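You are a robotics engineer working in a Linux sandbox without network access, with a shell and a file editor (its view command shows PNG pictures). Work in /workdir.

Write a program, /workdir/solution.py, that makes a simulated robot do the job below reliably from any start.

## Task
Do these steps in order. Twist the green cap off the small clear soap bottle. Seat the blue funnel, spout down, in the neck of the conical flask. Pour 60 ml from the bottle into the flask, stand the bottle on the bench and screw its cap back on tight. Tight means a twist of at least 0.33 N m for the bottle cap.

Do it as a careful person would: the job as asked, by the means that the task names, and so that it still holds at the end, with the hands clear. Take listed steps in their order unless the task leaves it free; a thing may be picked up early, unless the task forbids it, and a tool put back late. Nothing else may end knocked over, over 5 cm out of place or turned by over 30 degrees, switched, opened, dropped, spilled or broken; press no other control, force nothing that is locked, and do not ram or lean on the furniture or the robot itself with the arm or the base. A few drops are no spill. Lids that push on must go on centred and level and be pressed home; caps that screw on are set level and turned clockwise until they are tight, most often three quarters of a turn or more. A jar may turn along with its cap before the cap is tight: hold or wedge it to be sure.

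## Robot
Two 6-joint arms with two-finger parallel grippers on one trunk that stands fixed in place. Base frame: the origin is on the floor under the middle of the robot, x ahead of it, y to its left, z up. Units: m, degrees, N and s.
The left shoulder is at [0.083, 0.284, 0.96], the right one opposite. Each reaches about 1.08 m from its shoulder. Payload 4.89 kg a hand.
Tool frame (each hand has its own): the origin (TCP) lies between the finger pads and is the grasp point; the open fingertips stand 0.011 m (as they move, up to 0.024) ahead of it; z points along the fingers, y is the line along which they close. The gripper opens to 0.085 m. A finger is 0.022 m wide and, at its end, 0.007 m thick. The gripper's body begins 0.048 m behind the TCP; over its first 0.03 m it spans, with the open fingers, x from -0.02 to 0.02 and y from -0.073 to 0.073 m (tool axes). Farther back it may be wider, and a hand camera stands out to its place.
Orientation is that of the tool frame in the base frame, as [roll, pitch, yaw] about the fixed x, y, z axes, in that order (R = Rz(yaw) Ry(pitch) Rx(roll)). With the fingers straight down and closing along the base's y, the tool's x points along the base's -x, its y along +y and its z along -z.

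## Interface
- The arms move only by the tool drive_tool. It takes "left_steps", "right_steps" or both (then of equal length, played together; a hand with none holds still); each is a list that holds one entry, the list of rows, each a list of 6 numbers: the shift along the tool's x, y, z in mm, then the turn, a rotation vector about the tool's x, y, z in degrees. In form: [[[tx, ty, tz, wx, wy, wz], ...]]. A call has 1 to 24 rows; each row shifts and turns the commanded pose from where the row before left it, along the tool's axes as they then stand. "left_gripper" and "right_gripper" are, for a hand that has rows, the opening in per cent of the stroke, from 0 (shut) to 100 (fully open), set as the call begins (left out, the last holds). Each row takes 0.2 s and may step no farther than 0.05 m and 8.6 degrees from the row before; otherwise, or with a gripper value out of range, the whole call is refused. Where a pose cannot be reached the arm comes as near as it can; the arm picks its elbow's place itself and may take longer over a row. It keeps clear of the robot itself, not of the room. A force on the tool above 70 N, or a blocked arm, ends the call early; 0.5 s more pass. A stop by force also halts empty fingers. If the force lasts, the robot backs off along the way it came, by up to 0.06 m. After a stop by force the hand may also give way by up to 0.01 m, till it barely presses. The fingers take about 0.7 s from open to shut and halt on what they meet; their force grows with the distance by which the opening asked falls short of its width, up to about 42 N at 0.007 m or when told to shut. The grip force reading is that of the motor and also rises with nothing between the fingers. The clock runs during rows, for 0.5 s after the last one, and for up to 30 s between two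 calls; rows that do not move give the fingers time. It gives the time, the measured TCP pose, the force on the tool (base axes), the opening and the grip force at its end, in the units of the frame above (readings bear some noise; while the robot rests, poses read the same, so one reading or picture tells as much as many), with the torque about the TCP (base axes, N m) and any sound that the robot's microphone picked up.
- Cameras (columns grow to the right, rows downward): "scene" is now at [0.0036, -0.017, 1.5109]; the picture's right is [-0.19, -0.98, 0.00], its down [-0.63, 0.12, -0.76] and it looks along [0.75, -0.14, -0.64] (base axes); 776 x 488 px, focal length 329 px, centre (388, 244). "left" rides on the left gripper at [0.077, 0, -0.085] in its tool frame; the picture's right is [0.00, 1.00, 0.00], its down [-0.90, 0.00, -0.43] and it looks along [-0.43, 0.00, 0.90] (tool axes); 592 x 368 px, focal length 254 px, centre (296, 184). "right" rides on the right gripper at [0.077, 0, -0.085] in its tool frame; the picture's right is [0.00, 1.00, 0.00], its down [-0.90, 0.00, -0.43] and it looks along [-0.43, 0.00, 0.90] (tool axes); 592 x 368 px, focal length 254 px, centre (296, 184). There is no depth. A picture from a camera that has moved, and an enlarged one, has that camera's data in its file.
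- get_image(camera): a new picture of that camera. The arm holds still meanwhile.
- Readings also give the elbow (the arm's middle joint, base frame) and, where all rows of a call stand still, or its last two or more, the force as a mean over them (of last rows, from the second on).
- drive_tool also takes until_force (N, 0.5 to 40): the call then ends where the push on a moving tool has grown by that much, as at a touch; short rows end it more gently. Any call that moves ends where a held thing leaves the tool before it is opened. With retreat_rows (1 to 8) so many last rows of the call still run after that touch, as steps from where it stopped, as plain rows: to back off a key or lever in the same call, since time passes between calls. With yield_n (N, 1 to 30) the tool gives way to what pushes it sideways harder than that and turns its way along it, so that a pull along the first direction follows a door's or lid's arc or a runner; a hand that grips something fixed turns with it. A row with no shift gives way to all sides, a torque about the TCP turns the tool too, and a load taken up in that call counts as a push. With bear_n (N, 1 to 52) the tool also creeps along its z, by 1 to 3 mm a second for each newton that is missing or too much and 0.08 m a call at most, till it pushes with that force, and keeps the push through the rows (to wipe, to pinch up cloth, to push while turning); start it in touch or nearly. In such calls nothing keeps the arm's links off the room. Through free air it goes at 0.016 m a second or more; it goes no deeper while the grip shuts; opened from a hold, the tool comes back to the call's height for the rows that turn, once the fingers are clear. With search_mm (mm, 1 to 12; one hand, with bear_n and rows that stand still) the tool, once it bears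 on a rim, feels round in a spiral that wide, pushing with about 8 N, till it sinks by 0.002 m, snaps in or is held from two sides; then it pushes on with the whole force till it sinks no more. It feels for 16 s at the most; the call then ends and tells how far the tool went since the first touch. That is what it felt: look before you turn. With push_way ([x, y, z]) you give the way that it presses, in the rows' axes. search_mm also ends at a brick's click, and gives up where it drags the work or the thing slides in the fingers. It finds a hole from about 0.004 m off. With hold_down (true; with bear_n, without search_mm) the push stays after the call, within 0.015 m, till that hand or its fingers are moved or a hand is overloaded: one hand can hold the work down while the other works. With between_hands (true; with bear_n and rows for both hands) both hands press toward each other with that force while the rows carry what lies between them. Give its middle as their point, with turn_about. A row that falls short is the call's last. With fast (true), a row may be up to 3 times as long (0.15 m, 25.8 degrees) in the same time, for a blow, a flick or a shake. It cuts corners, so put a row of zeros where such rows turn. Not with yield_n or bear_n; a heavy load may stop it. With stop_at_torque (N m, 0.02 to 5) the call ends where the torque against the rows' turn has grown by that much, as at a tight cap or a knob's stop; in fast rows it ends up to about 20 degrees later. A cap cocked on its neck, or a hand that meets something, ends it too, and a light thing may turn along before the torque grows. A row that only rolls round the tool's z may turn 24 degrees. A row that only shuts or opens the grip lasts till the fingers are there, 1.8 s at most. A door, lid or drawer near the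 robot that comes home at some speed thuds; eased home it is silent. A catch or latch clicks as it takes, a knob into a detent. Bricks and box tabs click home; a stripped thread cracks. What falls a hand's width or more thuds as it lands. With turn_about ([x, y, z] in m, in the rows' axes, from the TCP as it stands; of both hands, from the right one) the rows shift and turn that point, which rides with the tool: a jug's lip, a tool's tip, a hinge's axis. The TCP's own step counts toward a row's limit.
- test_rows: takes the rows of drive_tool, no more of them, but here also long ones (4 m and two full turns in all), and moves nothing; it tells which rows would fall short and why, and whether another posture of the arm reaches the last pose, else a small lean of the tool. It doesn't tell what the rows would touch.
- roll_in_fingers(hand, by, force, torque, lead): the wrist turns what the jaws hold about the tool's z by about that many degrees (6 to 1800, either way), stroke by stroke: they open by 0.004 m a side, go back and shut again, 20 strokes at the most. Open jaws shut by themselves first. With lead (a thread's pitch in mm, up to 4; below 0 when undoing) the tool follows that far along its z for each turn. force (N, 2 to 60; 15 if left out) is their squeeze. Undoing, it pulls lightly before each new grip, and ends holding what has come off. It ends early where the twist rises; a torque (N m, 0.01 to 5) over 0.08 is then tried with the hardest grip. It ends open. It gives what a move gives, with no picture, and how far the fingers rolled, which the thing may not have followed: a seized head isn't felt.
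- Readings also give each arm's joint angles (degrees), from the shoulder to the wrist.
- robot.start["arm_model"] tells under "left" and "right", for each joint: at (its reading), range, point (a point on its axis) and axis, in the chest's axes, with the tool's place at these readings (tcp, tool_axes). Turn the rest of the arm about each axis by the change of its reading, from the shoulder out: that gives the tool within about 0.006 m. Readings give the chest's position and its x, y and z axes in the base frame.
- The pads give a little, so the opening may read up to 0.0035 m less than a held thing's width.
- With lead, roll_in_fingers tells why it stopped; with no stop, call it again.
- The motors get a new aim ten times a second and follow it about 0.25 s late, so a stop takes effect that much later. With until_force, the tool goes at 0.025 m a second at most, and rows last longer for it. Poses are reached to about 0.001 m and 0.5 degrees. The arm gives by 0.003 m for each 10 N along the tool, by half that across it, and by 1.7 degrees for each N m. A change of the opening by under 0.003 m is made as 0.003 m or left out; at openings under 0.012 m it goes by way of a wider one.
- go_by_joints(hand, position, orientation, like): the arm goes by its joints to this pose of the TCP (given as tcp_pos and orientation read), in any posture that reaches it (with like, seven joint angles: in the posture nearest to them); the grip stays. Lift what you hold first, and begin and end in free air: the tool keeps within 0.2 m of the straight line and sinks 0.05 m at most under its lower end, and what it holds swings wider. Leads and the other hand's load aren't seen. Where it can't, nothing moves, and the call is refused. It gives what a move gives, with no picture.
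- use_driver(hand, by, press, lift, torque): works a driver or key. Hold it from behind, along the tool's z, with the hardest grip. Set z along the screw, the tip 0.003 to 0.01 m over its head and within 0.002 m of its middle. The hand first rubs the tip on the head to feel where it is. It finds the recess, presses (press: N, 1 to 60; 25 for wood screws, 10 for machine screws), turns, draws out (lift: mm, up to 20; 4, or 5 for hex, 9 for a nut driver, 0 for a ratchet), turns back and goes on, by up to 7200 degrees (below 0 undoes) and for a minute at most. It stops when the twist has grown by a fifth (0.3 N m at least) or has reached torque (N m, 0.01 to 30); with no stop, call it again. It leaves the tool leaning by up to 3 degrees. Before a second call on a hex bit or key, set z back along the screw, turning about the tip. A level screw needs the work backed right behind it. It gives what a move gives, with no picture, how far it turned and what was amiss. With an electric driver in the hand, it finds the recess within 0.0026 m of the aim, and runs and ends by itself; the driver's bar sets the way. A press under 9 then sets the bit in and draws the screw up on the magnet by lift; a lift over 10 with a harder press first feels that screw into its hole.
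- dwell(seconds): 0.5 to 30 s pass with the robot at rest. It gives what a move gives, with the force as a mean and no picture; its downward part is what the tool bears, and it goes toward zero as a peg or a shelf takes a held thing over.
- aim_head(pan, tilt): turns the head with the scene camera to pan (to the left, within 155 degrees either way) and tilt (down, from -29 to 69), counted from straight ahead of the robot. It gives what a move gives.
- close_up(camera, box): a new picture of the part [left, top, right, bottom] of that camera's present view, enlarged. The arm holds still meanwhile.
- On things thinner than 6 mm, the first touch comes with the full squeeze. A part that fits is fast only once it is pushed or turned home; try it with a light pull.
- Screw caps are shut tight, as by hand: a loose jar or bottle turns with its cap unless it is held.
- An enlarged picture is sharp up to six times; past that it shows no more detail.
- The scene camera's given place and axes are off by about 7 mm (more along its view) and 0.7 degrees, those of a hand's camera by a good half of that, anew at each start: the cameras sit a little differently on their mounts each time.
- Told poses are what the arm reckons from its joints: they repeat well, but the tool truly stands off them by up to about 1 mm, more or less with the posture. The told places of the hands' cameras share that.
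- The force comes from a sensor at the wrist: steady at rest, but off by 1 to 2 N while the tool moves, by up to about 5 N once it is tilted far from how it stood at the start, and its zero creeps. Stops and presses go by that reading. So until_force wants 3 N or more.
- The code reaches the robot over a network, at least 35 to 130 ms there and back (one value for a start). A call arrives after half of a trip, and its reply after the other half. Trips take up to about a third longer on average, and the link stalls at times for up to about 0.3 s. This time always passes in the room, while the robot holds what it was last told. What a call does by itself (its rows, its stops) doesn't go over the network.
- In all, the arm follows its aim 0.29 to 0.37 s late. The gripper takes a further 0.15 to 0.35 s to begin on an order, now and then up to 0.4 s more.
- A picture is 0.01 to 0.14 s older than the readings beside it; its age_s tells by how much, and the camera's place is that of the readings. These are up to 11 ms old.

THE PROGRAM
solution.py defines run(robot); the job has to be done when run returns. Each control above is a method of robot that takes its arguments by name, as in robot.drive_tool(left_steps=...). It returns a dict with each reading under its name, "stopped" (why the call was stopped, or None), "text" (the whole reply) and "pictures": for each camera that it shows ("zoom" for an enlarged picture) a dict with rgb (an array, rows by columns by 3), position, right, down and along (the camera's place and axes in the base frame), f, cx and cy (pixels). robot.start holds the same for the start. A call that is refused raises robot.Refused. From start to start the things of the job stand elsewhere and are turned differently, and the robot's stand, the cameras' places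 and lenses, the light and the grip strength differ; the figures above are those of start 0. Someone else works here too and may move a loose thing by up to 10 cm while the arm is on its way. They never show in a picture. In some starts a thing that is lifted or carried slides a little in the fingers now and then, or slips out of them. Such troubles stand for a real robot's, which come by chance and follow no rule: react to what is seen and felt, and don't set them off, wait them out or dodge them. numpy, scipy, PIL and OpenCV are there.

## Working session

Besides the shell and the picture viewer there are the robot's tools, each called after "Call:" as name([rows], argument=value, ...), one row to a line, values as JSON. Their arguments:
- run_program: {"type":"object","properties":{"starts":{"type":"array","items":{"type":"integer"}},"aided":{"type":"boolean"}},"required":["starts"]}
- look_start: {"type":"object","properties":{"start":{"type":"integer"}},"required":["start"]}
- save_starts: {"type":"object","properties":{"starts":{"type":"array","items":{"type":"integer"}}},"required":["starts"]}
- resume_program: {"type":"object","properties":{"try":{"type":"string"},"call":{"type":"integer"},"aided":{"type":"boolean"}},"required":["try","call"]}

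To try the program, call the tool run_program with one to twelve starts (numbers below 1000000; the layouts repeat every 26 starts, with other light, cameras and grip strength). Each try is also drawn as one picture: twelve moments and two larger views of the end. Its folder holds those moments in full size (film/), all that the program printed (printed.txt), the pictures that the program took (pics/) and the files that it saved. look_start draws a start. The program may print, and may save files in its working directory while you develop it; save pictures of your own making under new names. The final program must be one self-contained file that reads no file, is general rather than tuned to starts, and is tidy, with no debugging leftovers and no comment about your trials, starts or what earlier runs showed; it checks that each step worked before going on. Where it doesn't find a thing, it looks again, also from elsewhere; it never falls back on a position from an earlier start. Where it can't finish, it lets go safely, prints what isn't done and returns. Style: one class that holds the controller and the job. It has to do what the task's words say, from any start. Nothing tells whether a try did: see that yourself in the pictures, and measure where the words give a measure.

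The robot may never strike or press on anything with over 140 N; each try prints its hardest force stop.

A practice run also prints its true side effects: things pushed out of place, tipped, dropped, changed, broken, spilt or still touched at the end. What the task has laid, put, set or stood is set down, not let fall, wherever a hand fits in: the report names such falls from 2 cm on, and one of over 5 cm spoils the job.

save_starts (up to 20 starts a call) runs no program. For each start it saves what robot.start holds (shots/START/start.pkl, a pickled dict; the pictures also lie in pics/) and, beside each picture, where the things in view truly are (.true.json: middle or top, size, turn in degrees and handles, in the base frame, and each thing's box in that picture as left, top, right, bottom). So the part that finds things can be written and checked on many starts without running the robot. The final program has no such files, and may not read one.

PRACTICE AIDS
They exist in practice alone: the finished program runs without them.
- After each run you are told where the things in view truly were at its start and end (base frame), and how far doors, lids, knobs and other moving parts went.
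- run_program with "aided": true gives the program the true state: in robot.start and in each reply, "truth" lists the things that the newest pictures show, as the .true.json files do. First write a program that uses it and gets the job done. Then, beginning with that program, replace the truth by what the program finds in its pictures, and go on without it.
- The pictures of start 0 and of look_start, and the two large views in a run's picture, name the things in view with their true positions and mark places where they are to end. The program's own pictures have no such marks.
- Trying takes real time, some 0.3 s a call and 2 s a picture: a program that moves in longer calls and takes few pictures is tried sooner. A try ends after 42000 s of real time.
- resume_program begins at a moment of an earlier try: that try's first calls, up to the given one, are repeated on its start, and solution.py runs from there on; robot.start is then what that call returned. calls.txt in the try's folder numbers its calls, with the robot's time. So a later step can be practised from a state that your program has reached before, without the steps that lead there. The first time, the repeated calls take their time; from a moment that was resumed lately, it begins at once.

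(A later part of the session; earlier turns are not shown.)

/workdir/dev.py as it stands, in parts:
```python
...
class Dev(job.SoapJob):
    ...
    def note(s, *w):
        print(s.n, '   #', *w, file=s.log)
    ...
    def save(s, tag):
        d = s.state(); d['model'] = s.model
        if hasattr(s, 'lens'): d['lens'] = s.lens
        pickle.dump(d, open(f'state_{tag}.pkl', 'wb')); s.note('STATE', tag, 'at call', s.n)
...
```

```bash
            p, back, ways = origin + 0.09 * axis, 0.013, [(0, heading + 180, pitch) for pitch in (50, 60, 70, 80)]
        else:
            p, back, ways = origin + 0.007 * axis, 0.014, [(0, heading, pitch) for pitch in (55, 70, 88)]
        options = []
        for cost, azimuth, pitch in ways:
            for roll in (0,) if name == 'funnel' and axis[2] > 0.9 else (0, 180):
                R = self.aim(azimuth, pitch, roll)
                options.append((cost + 0.0003 * abs(pitch - ways[0][2]) + 0.00002 * roll, self.run_in(p - back * R[:, 2], R, 0.07)))
        return self.choose(hand, 1, options, (name, self.mark(name), 'arm'), 0.06)
''')
    e.fn('reach_for', '''
    def reach_for(self, hand, name, flip, grasp_at, opening):
        """Brings the open fingers round a resting thing, and looks again at each stage in case something was moved."""
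        if self.flip(hand) != flip:
            self.park(hand, flip)
        for _ in range(5):
            planned = self.where(name)[0]
            poses = grasp_at(planned)[1]
            if poses is None:
                raise RuntimeError(f'no room for the {hand} hand at the {name}')
            for stage, (p, R) in enumerate((self.cruise(hand, *poses[0]), poses[0], poses[-1])):
                shift, here = self.where(name)[0] - planned, self.pose(hand)
                if stage == 0:
                    self.travel(hand, p, R, opening)
                    if self.review(name, planned):
                        break
                elif stage == 1 and norm(p - poses[-1][0]) > 0.05:
                    self.go(hand, p + shift, R)
                elif self.go(hand, p + shift, R, step=0.005, until_force=4):
                    self.go(hand, *here)
                    self.locate(name)
                    break
                at = self.pose(hand)[0]
                if norm(self.locate(name) - planned) > 0.012 or norm(self.pose(hand)[0] - at) > 0.01:
                    break
            else:
                return self.trim(hand, p + self.where(name)[0] - planned, R)
        raise RuntimeError(f'the {hand} hand did not get to the {name}')
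''')
    e.fn('stand', '''
    def stand(self, hand, spot, anyhow=False):
        """Stands the held thing on the bench, or lays it there if any way will do, and keeps hold of it."""
        name, here = self.held[hand].name, self.pose(hand)[1]
        upright = abs(self.held[hand].axis[2]) > 0.95
        options = []
        for origin, axis in self.resting(name, spot)[:None if anyhow else 1]:
            for swing in range(-72, 73, 6) if abs(axis[2]) > 0.9 else (0,):
                toward = self.level(self.bearing(hand, spot) + swing + 180 * upright) if abs(axis[2]) > 0.9 else -UP
                p, R = self.holding(hand, origin, axis, toward)
                options.append((0.0001 * abs(swing) + 0.005 * (1 - axis[2]), [(p + 0.025 * UP, R), (p, R)]))
        poses = self.choose(hand, self.flip(hand), options, ('arm',), 0.085)[1]
        if poses is None:
            raise RuntimeError(f'no room to stand the {name}')
        load, (p, R) = self.held[hand], poses[-1]
        origin, axis = p + R @ load.origin, R @ load.axis
        self.travel(hand, *self.cruise(hand, *poses[0]))
        if self.review(name, spot) and self.room(hand, poses, skip=('arm',), width=0.085) < 0.008:
            raise RuntimeError(f'the place for the {name} is no longer free')
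        self.go(hand, *poses[0])
        self.examine(hand)
        self.touch_down(hand, *self.holding(hand, origin, axis, R[:, 0 if abs(load.axis[2]) > 0.95 else 2]), 0.015)
''')
    e.rep("name, here = self.held[hand].name, self.pose(hand)[1]\n        upright", "name = self.held[hand].name\n        upright")
    e.fn('fetch', '''
    def fetch(self, name, *spots):
        """Brings a thing that is awkward to get at to the best of some spots, held by its top."""
        origin = self.where(name)[0]
        hand, spot = max(((hand, spot) for hand in SIDE if not self.held[hand] for spot in spots),
                         key=lambda way: min(self.slanting_grasp(way[0], name, at)[0] for at in (origin, way[1])))
        if not self.held[OTHER[hand]]:
            self.park(OTHER[hand])
        self.reach_for(hand, name, 1, lambda at: self.slanting_grasp(hand, name, at), 70)
        self.take(hand, name, 0.024, 0.04)
        self.stand(hand, spot)
        self.release(hand)
''')
    e.fn('work_spot', '''
    def work_spot(self, holder):
        """Where the bottle can stand so that both hands get at it and it is out of the way, as (merit, spot)."""
        spots = self.free_spots('bottle', {'flask': 0.19, 'funnel': 0.17, 'cap': 0.13 * (not self.capped)}, self.things['bottle'][0])
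        spots = spots[norm((spots - self.base(OTHER[holder]))[:, :2], axis=1) < 0.86]
        best = (-1, None)
        with self.supposing():
            self.held = dict.fromkeys(SIDE)
            for spot in spots[:80]:
                self.things['bottle'] = (spot, UP)
                merit = self.bottle_grasp(holder, spot)[0]
                if merit > best[0]:
                    merit = min(merit, self.cap_grasp(OTHER[holder], spot + CAP_SEAT * UP)[0])
                if merit > best[0] and not self.seated:
                    merit = min(merit, self.slanting_grasp(self.funnel_hands()[0], 'funnel', self.where('funnel')[0])[0] + 0.008)
                if merit > best[0]:
                    best = (merit, spot)
                if best[0] > ROOMY - 0.008:
                    break
        return best
''')
    e.fn('holder_merit', '''
    def holder_merit(self, hand):
        """How well a hand suits the holding of the bottle, in view of all that is still to be done."""
        origin = self.things['bottle'][0]
        merit, spot = self.work_spot(hand)
        if spot is None:
            return -2
        with self.supposing():
            self.held = dict.fromkeys(SIDE)
            merit += max(self.bottle_grasp(hand, origin)[0], -0.01) - 0.05 * norm(spot - origin)
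            if not self.capped:
                merit += max(self.cap_grasp(OTHER[hand], self.where('cap')[0])[0], -0.03)
            if not self.seated:
                self.seated = True
                merit += self.pouring_merit(hand)
        return merit
''')
    e.fn('steady_bottle', '''
    def steady_bottle(self, holder):
        """Gets the bottle held upright on the bench where the other hand reaches its cap."""
        spot = self.work_spot(holder)[1]
        if spot is None:
            raise RuntimeError('no free place for the bottle')
        self.hold_bottle(holder, STEADY_GRIP)
        with self.supposing():
            self.held[holder] = None
            fine = self.cap_grasp(OTHER[holder], self.where('bottle')[0] + CAP_SEAT * UP)[0] > 0.015
        spot = self.work_spot(holder)[1]
        if spot is not None and norm(self.where('bottle')[0] - spot) > 0.005 and not (fine and self.seated):
            self.stand(holder, spot)

    def stand_bottle(self):
        """Leaves the bottle standing on the bench, if a hand has it."""
        hand = self.holder_of('bottle')
        if hand:
            if self.where('bottle')[0][2] > BENCH + 0.006:
                spot = self.work_spot(max(SIDE, key=self.holder_merit))[1]
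                self.stand(hand, self.things['bottle'][0] if spot is None else spot)
            self.release(hand)

    def unscrew(self, capper):
        """Twists the cap off the held bottle and lifts it clear."""
        self.reach_for(capper, 'cap', 1, lambda at: self.cap_grasp(capper, at), 70)
        replies = (self.call('roll_in_fingers', hand=capper, by=-900, force=40, lead=-THREAD) for _ in range(3))
        if not any('come off' in str(reply['stopped']) for reply in replies):
            raise RuntimeError('the cap did not come off')
        p = self.pose(capper)[0]
        self.capped = False
        self.things['cap'] = (p - CAP_GRIP * UP, UP)
        self.take(capper, 'cap', 0.032, 0.04)
        if self.go(capper, p + 0.035 * UP, step=0.005, until_force=8):
            self.let_go(capper, 70)
            self.capped = True
            raise RuntimeError('the cap still hangs on its thread')
''')
    e.fn('uncap', '''
    def uncap(self):
        if self.capped:
            self.locate('bottle')
            holder = max(SIDE, key=self.holder_merit)
            self.steady_bottle(holder)
            self.unscrew(OTHER[holder])
            self.leave_cap(OTHER[holder])
            self.stand_bottle()
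''')
    e.fn('cap_spot', '''
    def cap_spot(self, hand):
        """A free spot for the cap that this hand reaches from above."""
        near = self.where('bottle')[0] - 0.1 * SIDE[hand] * LEFT
        for spot in self.free_spots('cap', {'bottle': 0.16, 'flask': 0.17, 'funnel': 0.15}, near):
            if norm((spot - self.base(hand))[:2]) < 0.83 and self.cap_grasp(hand, spot)[0] > ROOMY - 0.01:
                return spot
        raise RuntimeError('no free place for the cap')

    def leave_cap(self, hand):
        """Stands the cap on the bench, open end down; if it is held by that end, the other hand takes it over first."""
        if self.held[hand].axis[2] > -0.7:
            hand = self.pass_cap(hand)
        self.stand(hand, self.cap_spot(hand))
        self.release(hand)

    def pass_cap(self, giver):
        taker = OTHER[giver]
        self.park(taker, 1)
        self.travel(giver, *self.holding(giver, np.array([0.62, 0, BENCH + 0.37]), -self.level(68 * SIDE[taker]), AHEAD))
        for back in (0.09, 0.04):
            self.examine(giver)
            origin, axis = self.where('cap')
            across = self.pose(giver)[1][:, 1]
            R = self.frame(-axis, -across * np.sign(across[2]))
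            self.go(taker, origin + (CAP_GRIP + back) * axis, R, opening=60)
        if not self.examine(giver):
            raise RuntimeError('the cap was not made out in the hand')
        origin, axis = self.where('cap')
        self.creep(taker, origin + CAP_GRIP * axis, self.frame(-axis, R[:, 0]), force=4)
        self.take(taker, 'cap', 0.032, 0.04)
        self.let_go(giver, 60)
        self.go(taker, self.pose(taker)[0] + 0.08 * axis)
        self.park(giver)
        return taker

    def pick_up_cap(self):
        """Picks up a cap that has fallen over, or back onto the neck."""
        def grasp(hand, at):
            return self.cap_grasp(hand, at) if self.where('cap')[1][2] > 0.9 else self.slanting_grasp(hand, 'cap', at)

        hand = max(SIDE, key=lambda h: grasp(h, self.where('cap')[0])[0])
        self.reach_for(hand, 'cap', 1, lambda at: grasp(hand, at), 70)
        self.take(hand, 'cap', 0.032, 0.04)
''')
    # funnel
    e.fn('pinch', '''
    def pinch(self, hand, around):
        """Poses that lead the fingers along the funnel's wall onto its rim, `around` degrees from its nearest side."""
        origin, axis = self.where('funnel')
        outward = self.turn(axis, around) @ self.frame(axis, -AHEAD if self.holder_of('funnel') else UP)[:, 0]
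        R = self.frame(np.cos(np.radians(PINCH)) * axis - np.sin(np.radians(PINCH)) * outward,
                       np.cross(axis, outward) * -SIDE[hand])
        return self.run_in(origin + 0.0555 * outward + 0.005 * R[:, 2], R, 0.075)

    def rim_grasp(self, hand, tab):
        """The best pinch on the funnel's rim that keeps away from its tab, as (merit, poses)."""
        origin, axis = self.where('funnel')
        options = [(0.0002 * abs(around), self.pinch(hand, around)) for around in range(-60, 61, 10)]
        options = [(cost, poses) for cost, poses in options
                   if tab is None or self.angle(self.frame(axis, poses[-1][0] - origin)[:, 0], tab) > 35]
        return self.choose(hand, 1, options, ('funnel',), 0.04)
''')
    e.rep('''        tab = self.find_tab(self.picture(seater))
        origin, axis = self.where('funnel')
        options = [(0.0002 * abs(around), self.pinch(seater, around)) for around in range(-60, 61, 10)]
        options = [(cost, poses) for cost, poses in options
                   if tab is None or self.angle(self.frame(axis, poses[-1][0] - origin)[:, 0], tab) > 35]
        poses = self.choose(seater, 1, options, ('funnel',), 0.04)[1]
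''', '''        axis = self.where('funnel')[1]
        poses = self.rim_grasp(seater, self.find_tab(self.picture(seater)))[1]
''')
    e.fn('seat_funnel', '''
    def pick_up_funnel(self):
        """Gets the funnel pinched by its rim: straight from the bench if it lies that way, else by way of the other hand."""
        for hand in SIDE:
            self.park(hand, 1)
        self.locate('flask')
        self.locate('funnel')
        picker, seater = self.funnel_hands()
        if 'funnel' in self.fallen:
            tab = self.find_tab(self.close_up('scene', self.middle('funnel'), 0.11))
            if self.rim_grasp(seater, tab)[0] > 0.01:
                self.reach_for(seater, 'funnel', 1, lambda at: self.rim_grasp(seater, tab), 40)
                return self.take(seater, 'funnel', 0, 0.012)
        if self.slanting_grasp(picker, 'funnel', self.where('funnel')[0])[1] is None:
            picker, seater = seater, picker
        self.reach_for(picker, 'funnel', 1, lambda at: self.slanting_grasp(picker, 'funnel', at), 70)
        self.take(picker, 'funnel', 0.008, 0.022)
        self.hand_over(picker, seater)

    def seat_funnel(self):
        if not self.seated:
            hand = self.holder_of('funnel')
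            if hand is None:
                self.pick_up_funnel()
            elif self.held[hand].axis[2] < 0.5:
                self.hand_over(hand, OTHER[hand])
            self.lower_funnel(self.holder_of('funnel'))
        self.locate('flask')
        origin, axis = self.where('funnel')
        found = self.perched('funnel', origin, axis, 0)
        self.note('seated', found and (found[0] - origin, self.angle(found[1], axis)))
        if found is None or abs(found[0][2] - origin[2]) > 0.006:
            self.things['funnel'] = (origin, axis)
            self.seated = False
            self.astray.add('funnel')
            raise RuntimeError('the funnel does not sit in the flask')
        self.tab = self.find_tab(self.close_up('scene', origin, 0.09))

    def lower_funnel(self, hand):
        """Lets the pinched funnel down into the flask's neck and leaves it there."""
        self.examine(hand)
        self.park(OTHER[hand])
        for _ in range(4):
            flask = self.locate('flask')
            _, azimuth, lean = self.seat_way(hand)
            if azimuth is None:
                self.move_flask()
                continue
            self.travel(hand, *self.seat_pose(hand, azimuth, 0.085, lean))
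            if norm(self.locate('flask') - flask) < 0.012 and not self.review('flask', flask):
                break
        else:
            raise RuntimeError('the funnel did not get to the flask')
        self.examine(hand)
        self.go(hand, *self.seat_pose(hand, azimuth, 0.078, lean))
        way = [self.seat_pose(hand, azimuth, lift, lean) for lift in np.linspace(0.074, 0.01, 17)]
        p, R = self.seat_pose(hand, azimuth)
        if self.follow(hand, way, until_force=3):
            raise RuntimeError('the spout met the flask')
        early = self.touch_down(hand, p, R, 0.012)
        self.note('seat early', early)
        self.let_go(hand, 30)
        self.seated = True
        self.go(hand, self.pose(hand)[0] - 0.05 * R[:, 2], step=0.005)
        self.park(hand)

    def move_flask(self):
        """Brings a flask that no hand can work at a little nearer."""
        near = self.where('flask')[0] - 0.04 * AHEAD
        self.fetch('flask', *self.free_spots('flask', {'bottle': 0.17, 'cap': 0.15, 'funnel': 0}, near)[:1])
''')
    # pouring
    e.rep("levels = np.arange(heights[0], 0.045, 0.0001)", "levels = np.arange(heights[0], 0.032, 0.0001)")
    e.fn('get_ready_to_pour', '''
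    def pouring_merit(self, hand):
        with self.supposing():
            self.held[hand] = SimpleNamespace(name='bottle', origin=0.006 * UP - POUR_GRIP * AHEAD, axis=AHEAD)
            return self.pour_way(hand)[0]

    def get_ready_to_pour(self):
        """Brings the bottle upright beside the funnel and a camera to the flask. Gives the hand and its way to pour."""
        origin = self.locate('bottle')
        self.locate('flask')
        pourer = max(SIDE, key=lambda hand: self.pouring_merit(hand) + max(self.bottle_grasp(hand, origin, POUR_GRIP)[0], -0.02))
        watcher = OTHER[pourer]
        self.park(watcher, 1)
        self.hold_bottle(pourer, POUR_GRIP)
        for _ in range(4):
            flask = self.locate('flask')
            _, azimuth, sense = self.pour_way(pourer)
            if azimuth is None:
                raise RuntimeError('no room to pour')
            poses = [self.pour_pose(pourer, azimuth, sense, tilt) for tilt in (0, 25, 50, 75, 100)]
            self.travel(pourer, *poses[0])
            self.travel(watcher, *self.gauge_pose(watcher, self.swept_balls(pourer, poses, -1)[1]))
            if norm(self.locate('flask') - flask) < 0.012:
                return pourer, azimuth, sense
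            self.park(watcher)
        raise RuntimeError('the flask does not stay put')
''')
    e.fn('pourer_merit', '''
    def take_stock(self, camera):
        """Reads the flask, and works out from the doses given how full the bottle is: at most, while no level shows."""
        now = self.gauge(camera)
        if self.doses:
            before = after = np.arange(30.0, 260)
            for dose in self.doses:
                after = after - self.outflow(after, *dose)
            self.content = np.interp(max(now - self.poured, 0.2) if now else PUDDLE, before - after, after)
        if now:
            self.poured, self.doses = now, []
        elif self.poured:
            raise RuntimeError('the level in the flask was lost from sight')
        self.note('STOCK', round(now, 1), 'content', round(self.content, 1))

    def next_dose(self):
        """The tilt and the rows to stay at it for a dose that surely gives no more than is missing."""
        missing = WANTED - self.poured
        share = max(0.8 * missing, min(missing, 5)) - PUDDLE * bool(self.doses)
        rows = 8 if share > 12 else 3
        tops = np.arange(66, 104, 0.1)
        return next((top for top in tops if self.outflow(self.content, top, rows) >= share), tops[-1]), rows
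''')
    e.fn('pour', '''
    def pour(self):
        """Pours in doses; after each, the level in the flask tells what is missing and how full the bottle is."""
        if self.poured > WANTED - 1.5:
            return
        pourer, azimuth, sense = self.get_ready_to_pour()

        def tip(tilts):
            now = self.angle(self.where('bottle')[1], UP)
            lead = np.linspace(now, tilts[0], int(abs(tilts[0] - now) / 5.5) + 2)[1:-1]
            poses = [self.pour_pose(pourer, azimuth, sense, tilt) for tilt in (*lead, *tilts)]
            self.follow(pourer, self.line(pourer, self.pose(pourer), poses[0]) + poses[1:])

        try:
            for _ in range(14):
                self.take_stock(OTHER[pourer])
                if self.poured > WANTED - 1.5:
                    break
                self.examine(pourer)
                top, rows = self.next_dose()
                self.note('DOSE', round(top, 1), rows)
                if self.room(pourer, [self.pour_pose(pourer, azimuth, sense, top - less) for less in (0, 17)]) < 0.003:
                    raise RuntimeError('the bottle has slid too far in the fingers')
                tip([top - 15])
                self.doses.append((top, rows))
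                tip(self.dose(top, rows))
            else:
                raise RuntimeError('the bottle gives too little')
        finally:
            if self.held[pourer]:
                tip([0])
        self.park(OTHER[pourer])
''')
    a = e.s.index('    # ------------------------------------------------------------------ closing the bottle')
    e.s = e.s[:a] + '''    # ------------------------------------------------------------------ closing the bottle

    def set_cap(self, capper):
        """Lets the held cap down over the neck and leaves it there, loose."""
        origin = self.where('bottle')[0]
        poses = self.cap_grasp(capper, origin + CAP_SEAT * UP)[1]
        if poses is None:
            raise RuntimeError('no room over the bottle')
        facing = poses[-1][1][:, 0]
        self.travel(capper, *self.holding(capper, origin + 0.16 * UP, UP, facing))
        self.examine(capper, [capper])
        self.go(capper, *self.holding(capper, origin + 0.143 * UP, UP, facing), step=0.006, until_force=4)
        self.trim(capper, *self.holding(capper, origin + 0.143 * UP, UP, facing))
        self.picture(OTHER[capper])
        p, R = self.holding(capper, origin + CAP_SEAT * UP, UP, facing)
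        early = self.touch_down(capper, p, R)
        self.note('cap early', early)
        if early > 0.009:
            self.follow(capper, [self.pose(capper)] * 4, bear_n=8, search_mm=6)
            self.note('cap early', self.pose(capper)[0][2] - p[2])
        if self.pose(capper)[0][2] - p[2] > 0.009:
            raise RuntimeError('the cap did not go over the neck')
        self.let_go(capper, 60)
        self.capped = True

    def measure_cap(self):
        """The cap's middle as it sits on the bottle, how far above its tight seat it is, and its lean."""
        origin, axis = self.where('cap')
        found, lean, share = self.refine('cap', self.views_of('cap', SIDE, 0.008), origin + 0.0015 * UP, UP, 0.003, 3)
        if share < 0.4:
            raise RuntimeError('the cap was not made out on the bottle')
        self.note('CAP', (found - origin).round(4), round(self.angle(lean, UP), 1))
        return found + 0.0085 * lean, found[2] - BENCH - CAP_SEAT, self.angle(lean, UP)

    def tighten(self, capper):
        middle, _, _ = self.measure_cap()
        R = self.aim(np.degrees(np.arctan2(*-self.pose(capper)[1][1::-1, 0])), 90)
        self.trim(capper, middle + (CAP_GRIP - 0.0085) * UP, R)
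        for _ in range(3):
            reply = self.call('roll_in_fingers', hand=capper, by=720, force=40, torque=TIGHT, lead=THREAD)
            if reply['stopped']:
                break
        self.fingers(capper, 70)
        _, height, lean = self.measure_cap()
        self.tight = True

    def recap(self):
        if not self.tight:
            self.locate('bottle')
            self.locate('cap')
            holder = max(SIDE, key=self.holder_merit)
            capper = OTHER[holder]
            if not self.capped and self.cap_grasp(capper, self.where('cap')[0])[1] is None:
                self.fetch('cap', self.cap_spot(capper))
            self.steady_bottle(holder)
            if self.capped:
                self.unscrew(capper)
            else:
                self.reach_for(capper, 'cap', 1, lambda at: self.cap_grasp(capper, at), 70)
                self.take(capper, 'cap', 0.032, 0.04)
            self.set_cap(capper)
            self.tighten(capper)
            self.park(capper)
        self.stand_bottle()

    # ------------------------------------------------------------------ the job

    def recover(self):
        """Clears up after a mishap, so that the step can be begun anew."""
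        self.call('dwell', seconds=1.5)
        if all(load and load.name == 'funnel' for load in self.held.values()):
            self.let_go(min(SIDE, key=lambda hand: self.held[hand].axis[2]), 60)
        for hand in SIDE:
            if not self.held[hand]:
                self.fingers(hand, 100)
                self.park(hand)
        if self.holder_of('cap'):
            self.leave_cap(self.holder_of('cap'))
        self.stand_bottle()
        for name in sorted(self.astray):
            self.retrieve(name)
            self.astray.remove(name)
        if 'cap' in self.fallen:
            self.pick_up_cap()
            self.leave_cap(self.holder_of('cap'))

    def give_up(self):
        """Sets down whatever the hands hold and draws them back."""
        for hand, load in list(self.held.items()):
            try:
                if load and self.where(load.name)[0][2] > BENCH + 0.006:
                    spots = self.free_spots(load.name, dict.fromkeys(SHAPES, 0.15), np.array([0.75, -0.15 * SIDE[hand], BENCH]))
                    self.stand(hand, spots[0], anyhow=True)
                if load:
                    self.release(hand)
                self.park(hand)
            except (RuntimeError, IndexError) as trouble:
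                print(f'The {hand} hand stays where it is: {trouble}.')

    def run(self):
        steps = [('find the things', self.survey), ('twist the cap off', self.uncap), ('seat the funnel', self.seat_funnel),
                 (f'pour {WANTED} ml', self.pour), ('stand the bottle', self.stand_bottle), ('screw the cap on', self.recap)]
        for number, (what, step) in enumerate(steps):
            for attempt in range(7):
                try:
                    if attempt:
                        self.recover()
                    step()
                    break
                except RuntimeError as trouble:
                    print(f'Trying to {what}: {trouble}.')
            else:
                self.give_up()
                print('Not done: ' + '; '.join(what for what, _ in steps[number:]) + '.')
                return
        print(f'Done; the flask holds {self.poured:.0f} ml.')


def run(robot):
    SoapJob(robot).run()
'''
with Ed('/workdir/fake.py') as e:
    e.rep("    def picture(s, *a, **k): return None\n", """    def picture(s, *a, **k): return None
    def close_up(s, *a, **k): return None
    def survey(s): pass
    def perched(s, n, o, a, r): return (o, a)
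    def measure_cap(s): return s.middle('cap'), 0, 0
    def gauge(s, c):
        if not hasattr(s, 'true'): s.true, s.inflask, s.nd = 170., 0., 0
        for d in s.doses[s.nd:]:
            q = s.outflow(s.true, *d); s.true -= q; s.inflask += q
        s.nd = len(s.doses) if s.inflask < 15 else 0
        return s.inflask if s.inflask >= 15 else 0
""")
E
python t.py && python fake.py uncap,seat_funnel,pour,stand_bottle,recap "range(26)" 2>&1 | cut -c1-260
```

```text
0 ['uncap 100s', 'seat_funnel 165s', 'pour 228s', 'stand_bottle 247s', 'recap 329s'] {'bottle': array([ 0.808, -0.26 ]), 'cap': array([ 0.808, -0.26 ])}  l:bottle r:cap r:funnel l:funnel l:bottle l:bottle r:cap cpu 1.6
1 ['uncap 98s', 'seat_funnel 166s', 'pour 224s', 'stand_bottle 240s', 'recap 323s'] {'bottle': array([0.785, 0.04 ]), 'cap': array([0.785, 0.04 ])}  l:bottle r:cap r:funnel l:funnel l:bottle l:bottle r:cap cpu 1.9
2 ['uncap 86s', 'seat_funnel 152s', 'pour 211s', 'stand_bottle 227s', 'recap 316s'] {'bottle': array([0.799, 0.24 ]), 'cap': array([0.799, 0.24 ])}  r:bottle l:cap r:funnel l:funnel l:bottle r:bottle l:cap cpu 2.4
3 ['uncap 100s', 'seat_funnel 166s', 'pour 224s', 'stand_bottle 240s', 'recap 330s'] {'bottle': array([ 0.834, -0.1  ]), 'cap': array([ 0.834, -0.1  ])}  l:bottle r:cap r:funnel l:funnel r:bottle l:bottle r:cap cpu 3.3
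4 ['uncap 85s', 'seat_funnel 151s', 'pour 214s', 'stand_bottle 232s', 'recap 319s'] {'bottle': array([0.76 , 0.123]), 'cap': array([0.76 , 0.123])}  r:bottle l:cap r:funnel l:funnel l:bottle r:bottle l:cap cpu 1.6
5 ['uncap 99s', 'seat_funnel 165s', 'pour 229s', 'stand_bottle 248s', 'recap 328s'] {'bottle': array([0.782, 0.04 ]), 'cap': array([0.782, 0.04 ])}  l:bottle r:cap r:funnel l:funnel l:bottle l:bottle r:cap cpu 1.8
6 ['uncap 99s', 'seat_funnel 166s', 'pour 229s', 'stand_bottle 249s', 'recap 330s'] {'bottle': array([ 0.816, -0.1  ]), 'cap': array([ 0.816, -0.1  ])}  l:bottle r:cap r:funnel l:funnel l:bottle l:bottle r:cap cpu 2.0
7 ['uncap 87s', 'seat_funnel 153s', 'pour 212s', 'stand_bottle 228s', 'recap 317s'] {'bottle': array([0.704, 0.261]), 'cap': array([0.704, 0.261])}  r:bottle l:cap r:funnel l:funnel l:bottle r:bottle l:cap cpu 1.8
8 ['uncap 97s', 'seat_funnel 163s', 'pour 222s', 'stand_bottle 239s', 'recap 328s'] {'bottle': array([0.757, 0.08 ]), 'cap': array([0.757, 0.08 ])}  l:bottle r:cap r:funnel l:funnel l:bottle r:bottle l:cap cpu 1.6
9 ['uncap 89s', 'seat_funnel 155s', 'pour 216s', 'stand_bottle 232s', 'recap 322s'] {'bottle': array([0.785, 0.29 ]), 'cap': array([0.785, 0.29 ])}  r:bottle l:cap r:funnel l:funnel l:bottle r:bottle l:cap cpu 2.1
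10 ['uncap 98s', 'seat_funnel 165s', 'pour 229s', 'stand_bottle 249s', 'recap 330s'] {'bottle': array([ 0.724, -0.14 ]), 'cap': array([ 0.724, -0.14 ])}  l:bottle r:cap r:funnel l:funnel l:bottle l:bottle r:cap cpu 2.0
11 ['uncap 100s', 'seat_funnel 166s', 'pour 229s', 'stand_bottle 248s', 'recap 329s'] {'bottle': array([0.802, 0.   ]), 'cap': array([0.802, 0.   ])}  l:bottle r:cap r:funnel l:funnel l:bottle l:bottle r:cap cpu 1.9
12 ['uncap 86s', 'seat_funnel 153s', 'pour 213s', 'stand_bottle 229s', 'recap 317s'] {'bottle': array([0.792, 0.211]), 'cap': array([0.792, 0.211])}  r:bottle l:cap r:funnel l:funnel l:bottle r:bottle l:cap cpu 1.7
13 ['uncap 85s', 'seat_funnel 152s', 'pour 215s', 'stand_bottle 233s', 'recap 313s'] {'bottle': array([0.698, 0.033]), 'cap': array([0.698, 0.033])}  l:bottle r:cap r:funnel l:funnel l:bottle l:bottle r:cap cpu 1.9
14 ['uncap 87s', 'seat_funnel 150s', 'pour 209s', 'stand_bottle 225s', 'recap 314s'] {'bottle': array([0.683, 0.301]), 'cap': array([0.683, 0.301])}  r:bottle l:cap r:funnel l:funnel l:bottle r:bottle l:cap cpu 2.2
15 ['uncap 113s', 'seat_funnel 180s', 'pour 239s', 'stand_bottle 255s', 'recap 344s'] {'bottle': array([0.773, 0.06 ]), 'cap': array([0.773, 0.06 ])}  l:bottle l:bottle r:cap r:funnel l:funnel l:bottle r:bottle l:cap cpu 1.8
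16 ['uncap 97s', 'seat_funnel 163s', 'pour 223s', 'stand_bottle 239s', 'recap 327s'] {'bottle': array([0.727, 0.12 ]), 'cap': array([0.727, 0.12 ])}  l:bottle r:cap r:funnel l:funnel l:bottle r:bottle l:cap cpu 1.8
17 ['uncap 116s', 'seat_funnel 181s', 'pour 240s', 'stand_bottle 257s', 'recap 346s'] {'bottle': array([ 0.834, -0.18 ]), 'cap': array([ 0.834, -0.18 ])}  l:bottle l:bottle r:cap r:funnel l:funnel r:bottle l:bottle r:cap cpu 2.9
18 ['uncap 99s', 'seat_funnel 164s', 'pour 223s', 'stand_bottle 238s', 'recap 326s'] {'bottle': array([0.745, 0.22 ]), 'cap': array([0.745, 0.22 ])}  r:bottle l:cap r:funnel l:funnel l:bottle r:bottle l:cap cpu 2.7
19 ['uncap 96s', 'seat_funnel 163s', 'pour 221s', 'stand_bottle 237s', 'recap 328s'] {'bottle': array([0.718, 0.18 ]), 'cap': array([0.718, 0.18 ])}  l:bottle r:cap r:funnel l:funnel l:bottle r:bottle l:cap cpu 3.0
20 ['uncap 97s', 'seat_funnel 163s', 'pour 227s', 'stand_bottle 246s', 'recap 334s'] {'bottle': array([0.74, 0.1 ]), 'cap': array([0.74, 0.1 ])}  l:bottle r:cap r:funnel l:funnel l:bottle r:bottle l:cap cpu 2.0
21 ['uncap 85s', 'seat_funnel 155s', 'pour 213s', 'stand_bottle 229s', 'recap 316s'] {'bottle': array([0.743, 0.141]), 'cap': array([0.743, 0.141])}  r:bottle l:cap r:funnel l:funnel l:bottle r:bottle l:cap cpu 2.0
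22 ['uncap 99s', 'seat_funnel 166s', 'pour 232s', 'stand_bottle 251s', 'recap 332s'] {'bottle': array([0.79, 0.02]), 'cap': array([0.79, 0.02])}  l:bottle r:cap r:funnel l:funnel l:bottle l:bottle r:cap cpu 1.7
23 ['uncap 100s', 'seat_funnel 163s', 'pour 222s', 'stand_bottle 238s', 'recap 326s'] {'bottle': array([0.634, 0.38 ]), 'cap': array([0.634, 0.38 ])}  r:bottle l:cap r:funnel l:funnel l:bottle r:bottle l:cap cpu 2.0
24 ['uncap 97s', 'seat_funnel 161s', 'pour 221s', 'stand_bottle 238s', 'recap 325s'] {'bottle': array([0.742, 0.1  ]), 'cap': array([0.742, 0.1  ])}  l:bottle r:cap r:funnel l:funnel l:bottle r:bottle l:cap cpu 1.6
25 ['uncap 98s', 'seat_funnel 164s', 'pour 228s', 'stand_bottle 247s', 'recap 327s'] {'bottle': array([0.73, 0.  ]), 'cap': array([0.73, 0.  ])}  l:bottle r:cap r:funnel l:funnel l:bottle l:bottle r:cap cpu 1.9
bad 0
```

```bash
cd /workdir && cat >> dev.py <<'E'
def _wrap(name):
    def step(s, *a):
        depth = getattr(s, 'depth', 0); s.depth = depth+1
        try:
            r = getattr(job.SoapJob, name)(s, *a)
            if not depth: s.depth = 0; s.save(f'{name}_{s.n}')
            return r
        except Exception as e:
            if not depth:
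                s.note('TROUBLE', name, repr(e), [f'{x.name}:{x.lineno}' for x in traceback.extract_tb(e.__traceback__)][1:]); s.depth = 0; s.save(f'fail_{s.n}')
            raise
        finally: s.depth = depth
    setattr(Dev, name, step)
for _n in 'survey uncap seat_funnel pour stand_bottle recap recover'.split(): _wrap(_n)
E
cat > solution.py <<'E'
import sys; sys.path.insert(0, '/workdir')
from dev import *
def run(robot):
    Dev(robot).run()
E
cp solution.py whole.py
```

```text
(no output)
```

Call:
run_program(starts=[1,2,3,15], aided=true)

```text
start 1: the program ran to its end; ended at 503 s after 329 calls; force stops 0; side effects: none; picture: runs/019_start1/film.png
truly, at the start (base frame, m): soap bottle middle [0.972, 0.177, 0.869], turned -155.0 degrees; funnel middle [0.985, -0.054, 0.862], turned -44.0 degrees; conical flask middle [0.784, -0.231, 0.867], turned -43.0 degrees
truly, at the end (base frame, m): soap bottle middle [0.762, 0.061, 0.869], turned -178.0 degrees; funnel middle [0.788, -0.222, 0.937], turned 64.0 degrees; conical flask middle [0.784, -0.231, 0.867], turned -43.0 degrees
truly, parts that move: heat press tester power switch turns from -7 (shut) to 7 (open) degrees: -7 at the start, -7 to -7 on the way, -7 at the end; heat press tester heat dial turns from 0 (shut) to 160 (open) degrees: 0 at the start, 0 to 0 on the way, 0 at the end; heat press tester hot plate lid turns from 0 (shut) to 100 (open) degrees: -0 at the start, -0 to -0 on the way, -0 at the end; heat press tester hot plate slides from 0 (shut) to 8 (open) mm: -0 at the start, -0 to -0 on the way, -0 at the end; heat press tester start button slides from 0 (shut) to 4 (open) mm: -0 at the start, -0 to -0 on the way, -0 at the end
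Trying to screw the cap on: the left hand did not get to the cap.
Done; the flask holds 61 ml.

start 2: the program ran to its end; ended at 384 s after 236 calls; force stops 0; side effects: none; picture: runs/019_start2/film.png
truly, at the start (base frame, m): soap bottle middle [0.828, 0.245, 0.869], turned -72.0 degrees; funnel middle [0.847, -0.23, 0.862], turned 107.0 degrees; conical flask middle [0.794, 0.002, 0.867], turned 20.0 degrees; bottle cap middle [0.828, 0.245, 0.932], turned -72.0 degrees
truly, at the end (base frame, m): soap bottle middle [0.821, 0.237, 0.869], turned -96.0 degrees; funnel middle [0.793, -0.007, 0.936], turned -99.0 degrees; conical flask middle [0.795, 0.003, 0.867], turned 21.0 degrees; bottle cap middle [0.821, 0.237, 0.932], turned -165.0 degrees; heat press tester power switch middle [0.895, 0.51, 0.97], turned to -7.0 degrees (shut -7.0, open 7.0)
truly, parts that move: heat press tester power switch turns from -7 (shut) to 7 (open) degrees: -7 at the start, -7 to -7 on the way, -7 at the end; heat press tester start button slides from 0 (shut) to 4 (open) mm: -0 at the start, -0 to -0 on the way, -0 at the end; heat press tester heat dial turns from 0 (shut) to 160 (open) degrees: 0 at the start, 0 to 0 on the way, 0 at the end; heat press tester hot plate lid turns from 0 (shut) to 100 (open) degrees: -0 at the start, -0 to -0 on the way, -0 at the end; heat press tester hot plate slides from 0 (shut) to 8 (open) mm: -0 at the start, -0 to -0 on the way, -0 at the end
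Done; the flask holds 59 ml.

start 3: the program ran to its end; ended at 375 s after 243 calls; force stops 0; side effects: none; picture: runs/019_start3/film.png
truly, at the start (base frame, m): soap bottle middle [0.811, -0.034, 0.869], turned -17.0 degrees; funnel middle [0.772, -0.262, 0.862], turned -142.0 degrees; conical flask middle [0.749, 0.074, 0.867], turned -17.0 degrees; bottle cap middle [0.811, -0.034, 0.932], turned -17.0 degrees
truly, at the end (base frame, m): soap bottle middle [0.743, -0.101, 0.869], turned -11.0 degrees; funnel middle [0.744, 0.083, 0.937], turned 117.0 degrees; conical flask middle [0.749, 0.074, 0.867], turned -17.0 degrees; bottle cap middle [0.743, -0.101, 0.932], turned -103.0 degrees
truly, parts that move: heat press tester heat dial turns from 0 (shut) to 160 (open) degrees: 0 at the start, 0 to 0 on the way, 0 at the end; heat press tester start button slides from 0 (shut) to 4 (open) mm: -0 at the start, -0 to -0 on the way, -0 at the end
Done; the flask holds 61 ml.

start 15: the program ran to its end; ended at 371 s after 309 calls; force stops 0; side effects: funnel on the floor; picture: runs/019_start15/film.png
truly, at the start (base frame, m): soap bottle middle [1.039, 0.285, 0.869], turned -120.0 degrees; funnel middle [0.976, -0.145, 0.862], turned 2.0 degrees; conical flask middle [0.886, 0.252, 0.867], turned 127.0 degrees
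truly, at the end (base frame, m): soap bottle middle [0.788, 0.039, 0.869], turned -119.0 degrees; funnel middle [0.736, 0.23, 0.025], turned 49.0 degrees; conical flask middle [0.887, 0.252, 0.867], turned 127.0 degrees
truly, parts that move: heat press tester power switch turns from -7 (shut) to 7 (open) degrees: -7 at the start, -7 to -7 on the way, -7 at the end; heat press tester heat dial turns from 0 (shut) to 160 (open) degrees: 0 at the start, 0 to 0 on the way, 0 at the end; heat press tester hot plate lid turns from 0 (shut) to 100 (open) degrees: -0 at the start, -0 to -0 on the way, -0 at the end; heat press tester hot plate slides from 0 (shut) to 8 (open) mm: -0 at the start, -0 to -0 on the way, -0 at the end; heat press tester start button slides from 0 (shut) to 4 (open) mm: -0 at the start, -0 to -0 on the way, -0 at the end
Trying to twist the cap off: the left hand did not get to the cap.
Trying to seat the funnel: the spout met the flask.
Trying to seat the funnel: the spout met the flask.
Trying to seat the funnel: the spout met the flask.
Trying to seat the funnel: the spout met the flask.
Trying to seat the funnel: the spout met the flask.
Trying to seat the funnel: the spout met the flask.
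Trying to seat the funnel: the spout met the flask.
Not done: seat the funnel; pour 60 ml; stand the bottle; screw the cap on.
```

```bash
cd /workdir; for r in runs/019*; do echo == $r; cat $r/printed.txt | head; grep -E "TROUBLE|STOCK|DOSE|CAP|early|seated|roll_in" $r/log.txt | cut -c1-520; done
```

```text
== runs/019_start1
Trying to screw the cap on: the left hand did not get to the cap.
Done; the flask holds 61 ml.
50 roll_in_fingers {'hand': 'right', 'by': -900, 'force': 40, 'lead': -3} t=88.3 p=[0.7646, 0.0586, 0.9585] F=[-0.1, 0.0, -0.6] T=[0.0, -0.01, 0.01] w=0.0375/41.5 q=[34.6, 89.8, 89.9, -154.0] >> ['fingers rolled: -321.0', 'strokes: 4', 'stopped: it has come off its thread and is still held']
109    # seat early -0.000865392448732627
117    # seated (array([ 0.0041,  0.0025, -0.0009]), np.float64(1.746321731234425))
141    # STOCK 0 content 250
143    # DOSE 76.8 8
149    # STOCK 0 content 196.3
151    # DOSE 80.4 8
157    # STOCK 0 content 164.8
159    # DOSE 84.0 8
165    # STOCK 0 content 133.0
167    # DOSE 87.6 8
173    # STOCK 0 content 101.5
174    # DOSE 91.7 8
180    # STOCK 37.4 content 72.3
182    # DOSE 94.1 8
188    # STOCK 55.4 content 54.0
189    # DOSE 94.7 3
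197    # STOCK 60.6 content 50.0
264    # TROUBLE recap RuntimeError('the left hand did not get to the cap') ['recap:1596', 'reach_for:995']
317    # cap early 0.0054913669666391
320    # CAP [ 0.0016 -0.0005  0.005 ] 3.5
323 roll_in_fingers {'hand': 'left', 'by': 720, 'force': 40, 'torque': 0.5, 'lead': 3} t=489.7 p=[0.7663, 0.0632, 0.9504] F=[-0.3, -0.2, -0.5] T=[0.04, -0.04, 0.01] w=0.0555/0.2 q=[57.3, 101.4, 89.8, -47.8] >> ['fingers rolled: 269.0', 'strokes: 4', 'stopped: the twist at the wrist rose to the torque asked for']
325    # CAP [ 0.0002 -0.0001  0.0031] 1.7
== runs/019_start15
Trying to twist the cap off: the left hand did not get to the cap.
Trying to seat the funnel: the spout met the flask.
Trying to seat the funnel: the spout met the flask.
Trying to seat the funnel: the spout met the flask.
Trying to seat the funnel: the spout met the flask.
Trying to seat the funnel: the spout met the flask.
Trying to seat the funnel: the spout met the flask.
Trying to seat the funnel: the spout met the flask.
Not done: seat the funnel; pour 60 ml; stand the bottle; screw the cap on.
102    # TROUBLE uncap RuntimeError('the left hand did not get to the cap') ['uncap:1162', 'unscrew:1144', 'reach_for:995']
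150 roll_in_fingers {'hand': 'right', 'by': -900, 'force': 40, 'lead': -3} t=200.3 p=[0.7846, 0.0407, 0.9597] F=[0.0, -0.7, -0.9] T=[0.1, -0.01, 0.0] w=0.0371/46.5 q=[31.3, 88.2, 89.8, -155.3] >> ['fingers rolled: -321.0', 'strokes: 4', 'stopped: it has come off its thread and is still held']
206    # TROUBLE seat_funnel RuntimeError('the spout met the flask') ['seat_funnel:1315', 'lower_funnel:1347']
221    # TROUBLE seat_funnel RuntimeError('the spout met the flask') ['seat_funnel:1315', 'lower_funnel:1347']
236    # TROUBLE seat_funnel RuntimeError('the spout met the flask') ['seat_funnel:1315', 'lower_funnel:1347']
251    # TROUBLE seat_funnel RuntimeError('the spout met the flask') ['seat_funnel:1315', 'lower_funnel:1347']
266    # TROUBLE seat_funnel RuntimeError('the spout met the flask') ['seat_funnel:1315', 'lower_funnel:1347']
281    # TROUBLE seat_funnel RuntimeError('the spout met the flask') ['seat_funnel:1315', 'lower_funnel:1347']
296    # TROUBLE seat_funnel RuntimeError('the spout met the flask') ['seat_funnel:1315', 'lower_funnel:1347']
== runs/019_start2
Done; the flask holds 59 ml.
38 roll_in_fingers {'hand': 'left', 'by': -900, 'force': 40, 'lead': -3} t=74.2 p=[0.8288, 0.2477, 0.9588] F=[0.4, -0.7, -1.0] T=[0.09, 0.05, 0.02] w=0.0373/54.7 q=[56.2, 99.1, 89.5, 151.3] >> ['fingers rolled: -341.0', 'strokes: 4', 'stopped: it has come off its thread and is still held']
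93    # seat early -0.00028968654496153157
101    # seated (array([ 0.0047, -0.0047, -0.0026]), np.float64(0.6766501428281271))
123    # STOCK 0 content 250
125    # DOSE 76.8 8
131    # STOCK 0 content 196.3
133    # DOSE 80.4 8
139    # STOCK 0 content 164.8
141    # DOSE 84.0 8
147    # STOCK 0 content 133.0
149    # DOSE 87.6 8
155    # STOCK 33.2 content 103.7
157    # DOSE 90.1 8
165    # STOCK 54.9 content 81.8
167    # DOSE 90.6 3
173    # STOCK 57.6 content 71.4
175    # DOSE 90.9 3
181    # STOCK 58.9 content 64.9
224    # cap early 0.006746269942252581
227    # CAP [ 0.0029 -0.0002  0.0011] 4.4
229 roll_in_fingers {'hand': 'left', 'by': 720, 'force': 40, 'torque': 0.5, 'lead': 3} t=370.1 p=[0.8228, 0.2375, 0.947] F=[-0.4, 0.2, -0.6] T=[-0.01, -0.06, 0.01] w=0.0553/0.0 q=[58.1, 100.7, 89.4, -46.2] >> ['fingers rolled: 268.0', 'strokes: 4', 'stopped: the twist at the wrist rose to the torque asked for']
232    # CAP [ 0.0011 -0.      0.0023] 9.0
== runs/019_start3
Done; the flask holds 61 ml.
48 roll_in_fingers {'hand': 'left', 'by': -900, 'force': 40, 'lead': -3} t=82.2 p=[0.7441, -0.0993, 0.9616] F=[0.1, 0.6, -0.1] T=[-0.09, 0.03, 0.02] w=0.0372/56.6 q=[28.7, 85.9, 90.0, 152.4] >> ['fingers rolled: -341.0', 'strokes: 4', 'stopped: it has come off its thread and is still held']
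108    # seat early -0.0010543240432880907
116    # seated (array([-0.0004, -0.0009,  0.0002]), np.float64(0.5300538978188807))
137    # STOCK 0 content 250
139    # DOSE 76.8 8
145    # STOCK 0 content 196.3
147    # DOSE 80.4 8
153    # STOCK 0 content 164.8
155    # DOSE 84.0 8
161    # STOCK 0 content 133.0
163    # DOSE 87.6 8
171    # STOCK 16.5 content 100.5
173    # DOSE 93.1 8
181    # STOCK 56.2 content 65.9
183    # DOSE 92.5 3
191    # STOCK 60.6 content 62.8
231    # cap early 0.0030118109240144797
234    # CAP [-0.0003  0.0006  0.0046] 3.6
237 roll_in_fingers {'hand': 'left', 'by': 720, 'force': 40, 'torque': 0.5, 'lead': 3} t=362.4 p=[0.7421, -0.1007, 0.9503] F=[-0.2, 0.5, 0.1] T=[-0.07, -0.01, 0.0] w=0.0553/0.0 q=[31.0, 88.0, 90.6, -40.9] >> ['fingers rolled: 266.0', 'strokes: 4', 'stopped: the twist at the wrist rose to the torque asked for']
239    # CAP [ 0.0005 -0.0002  0.0009] 1.1
```

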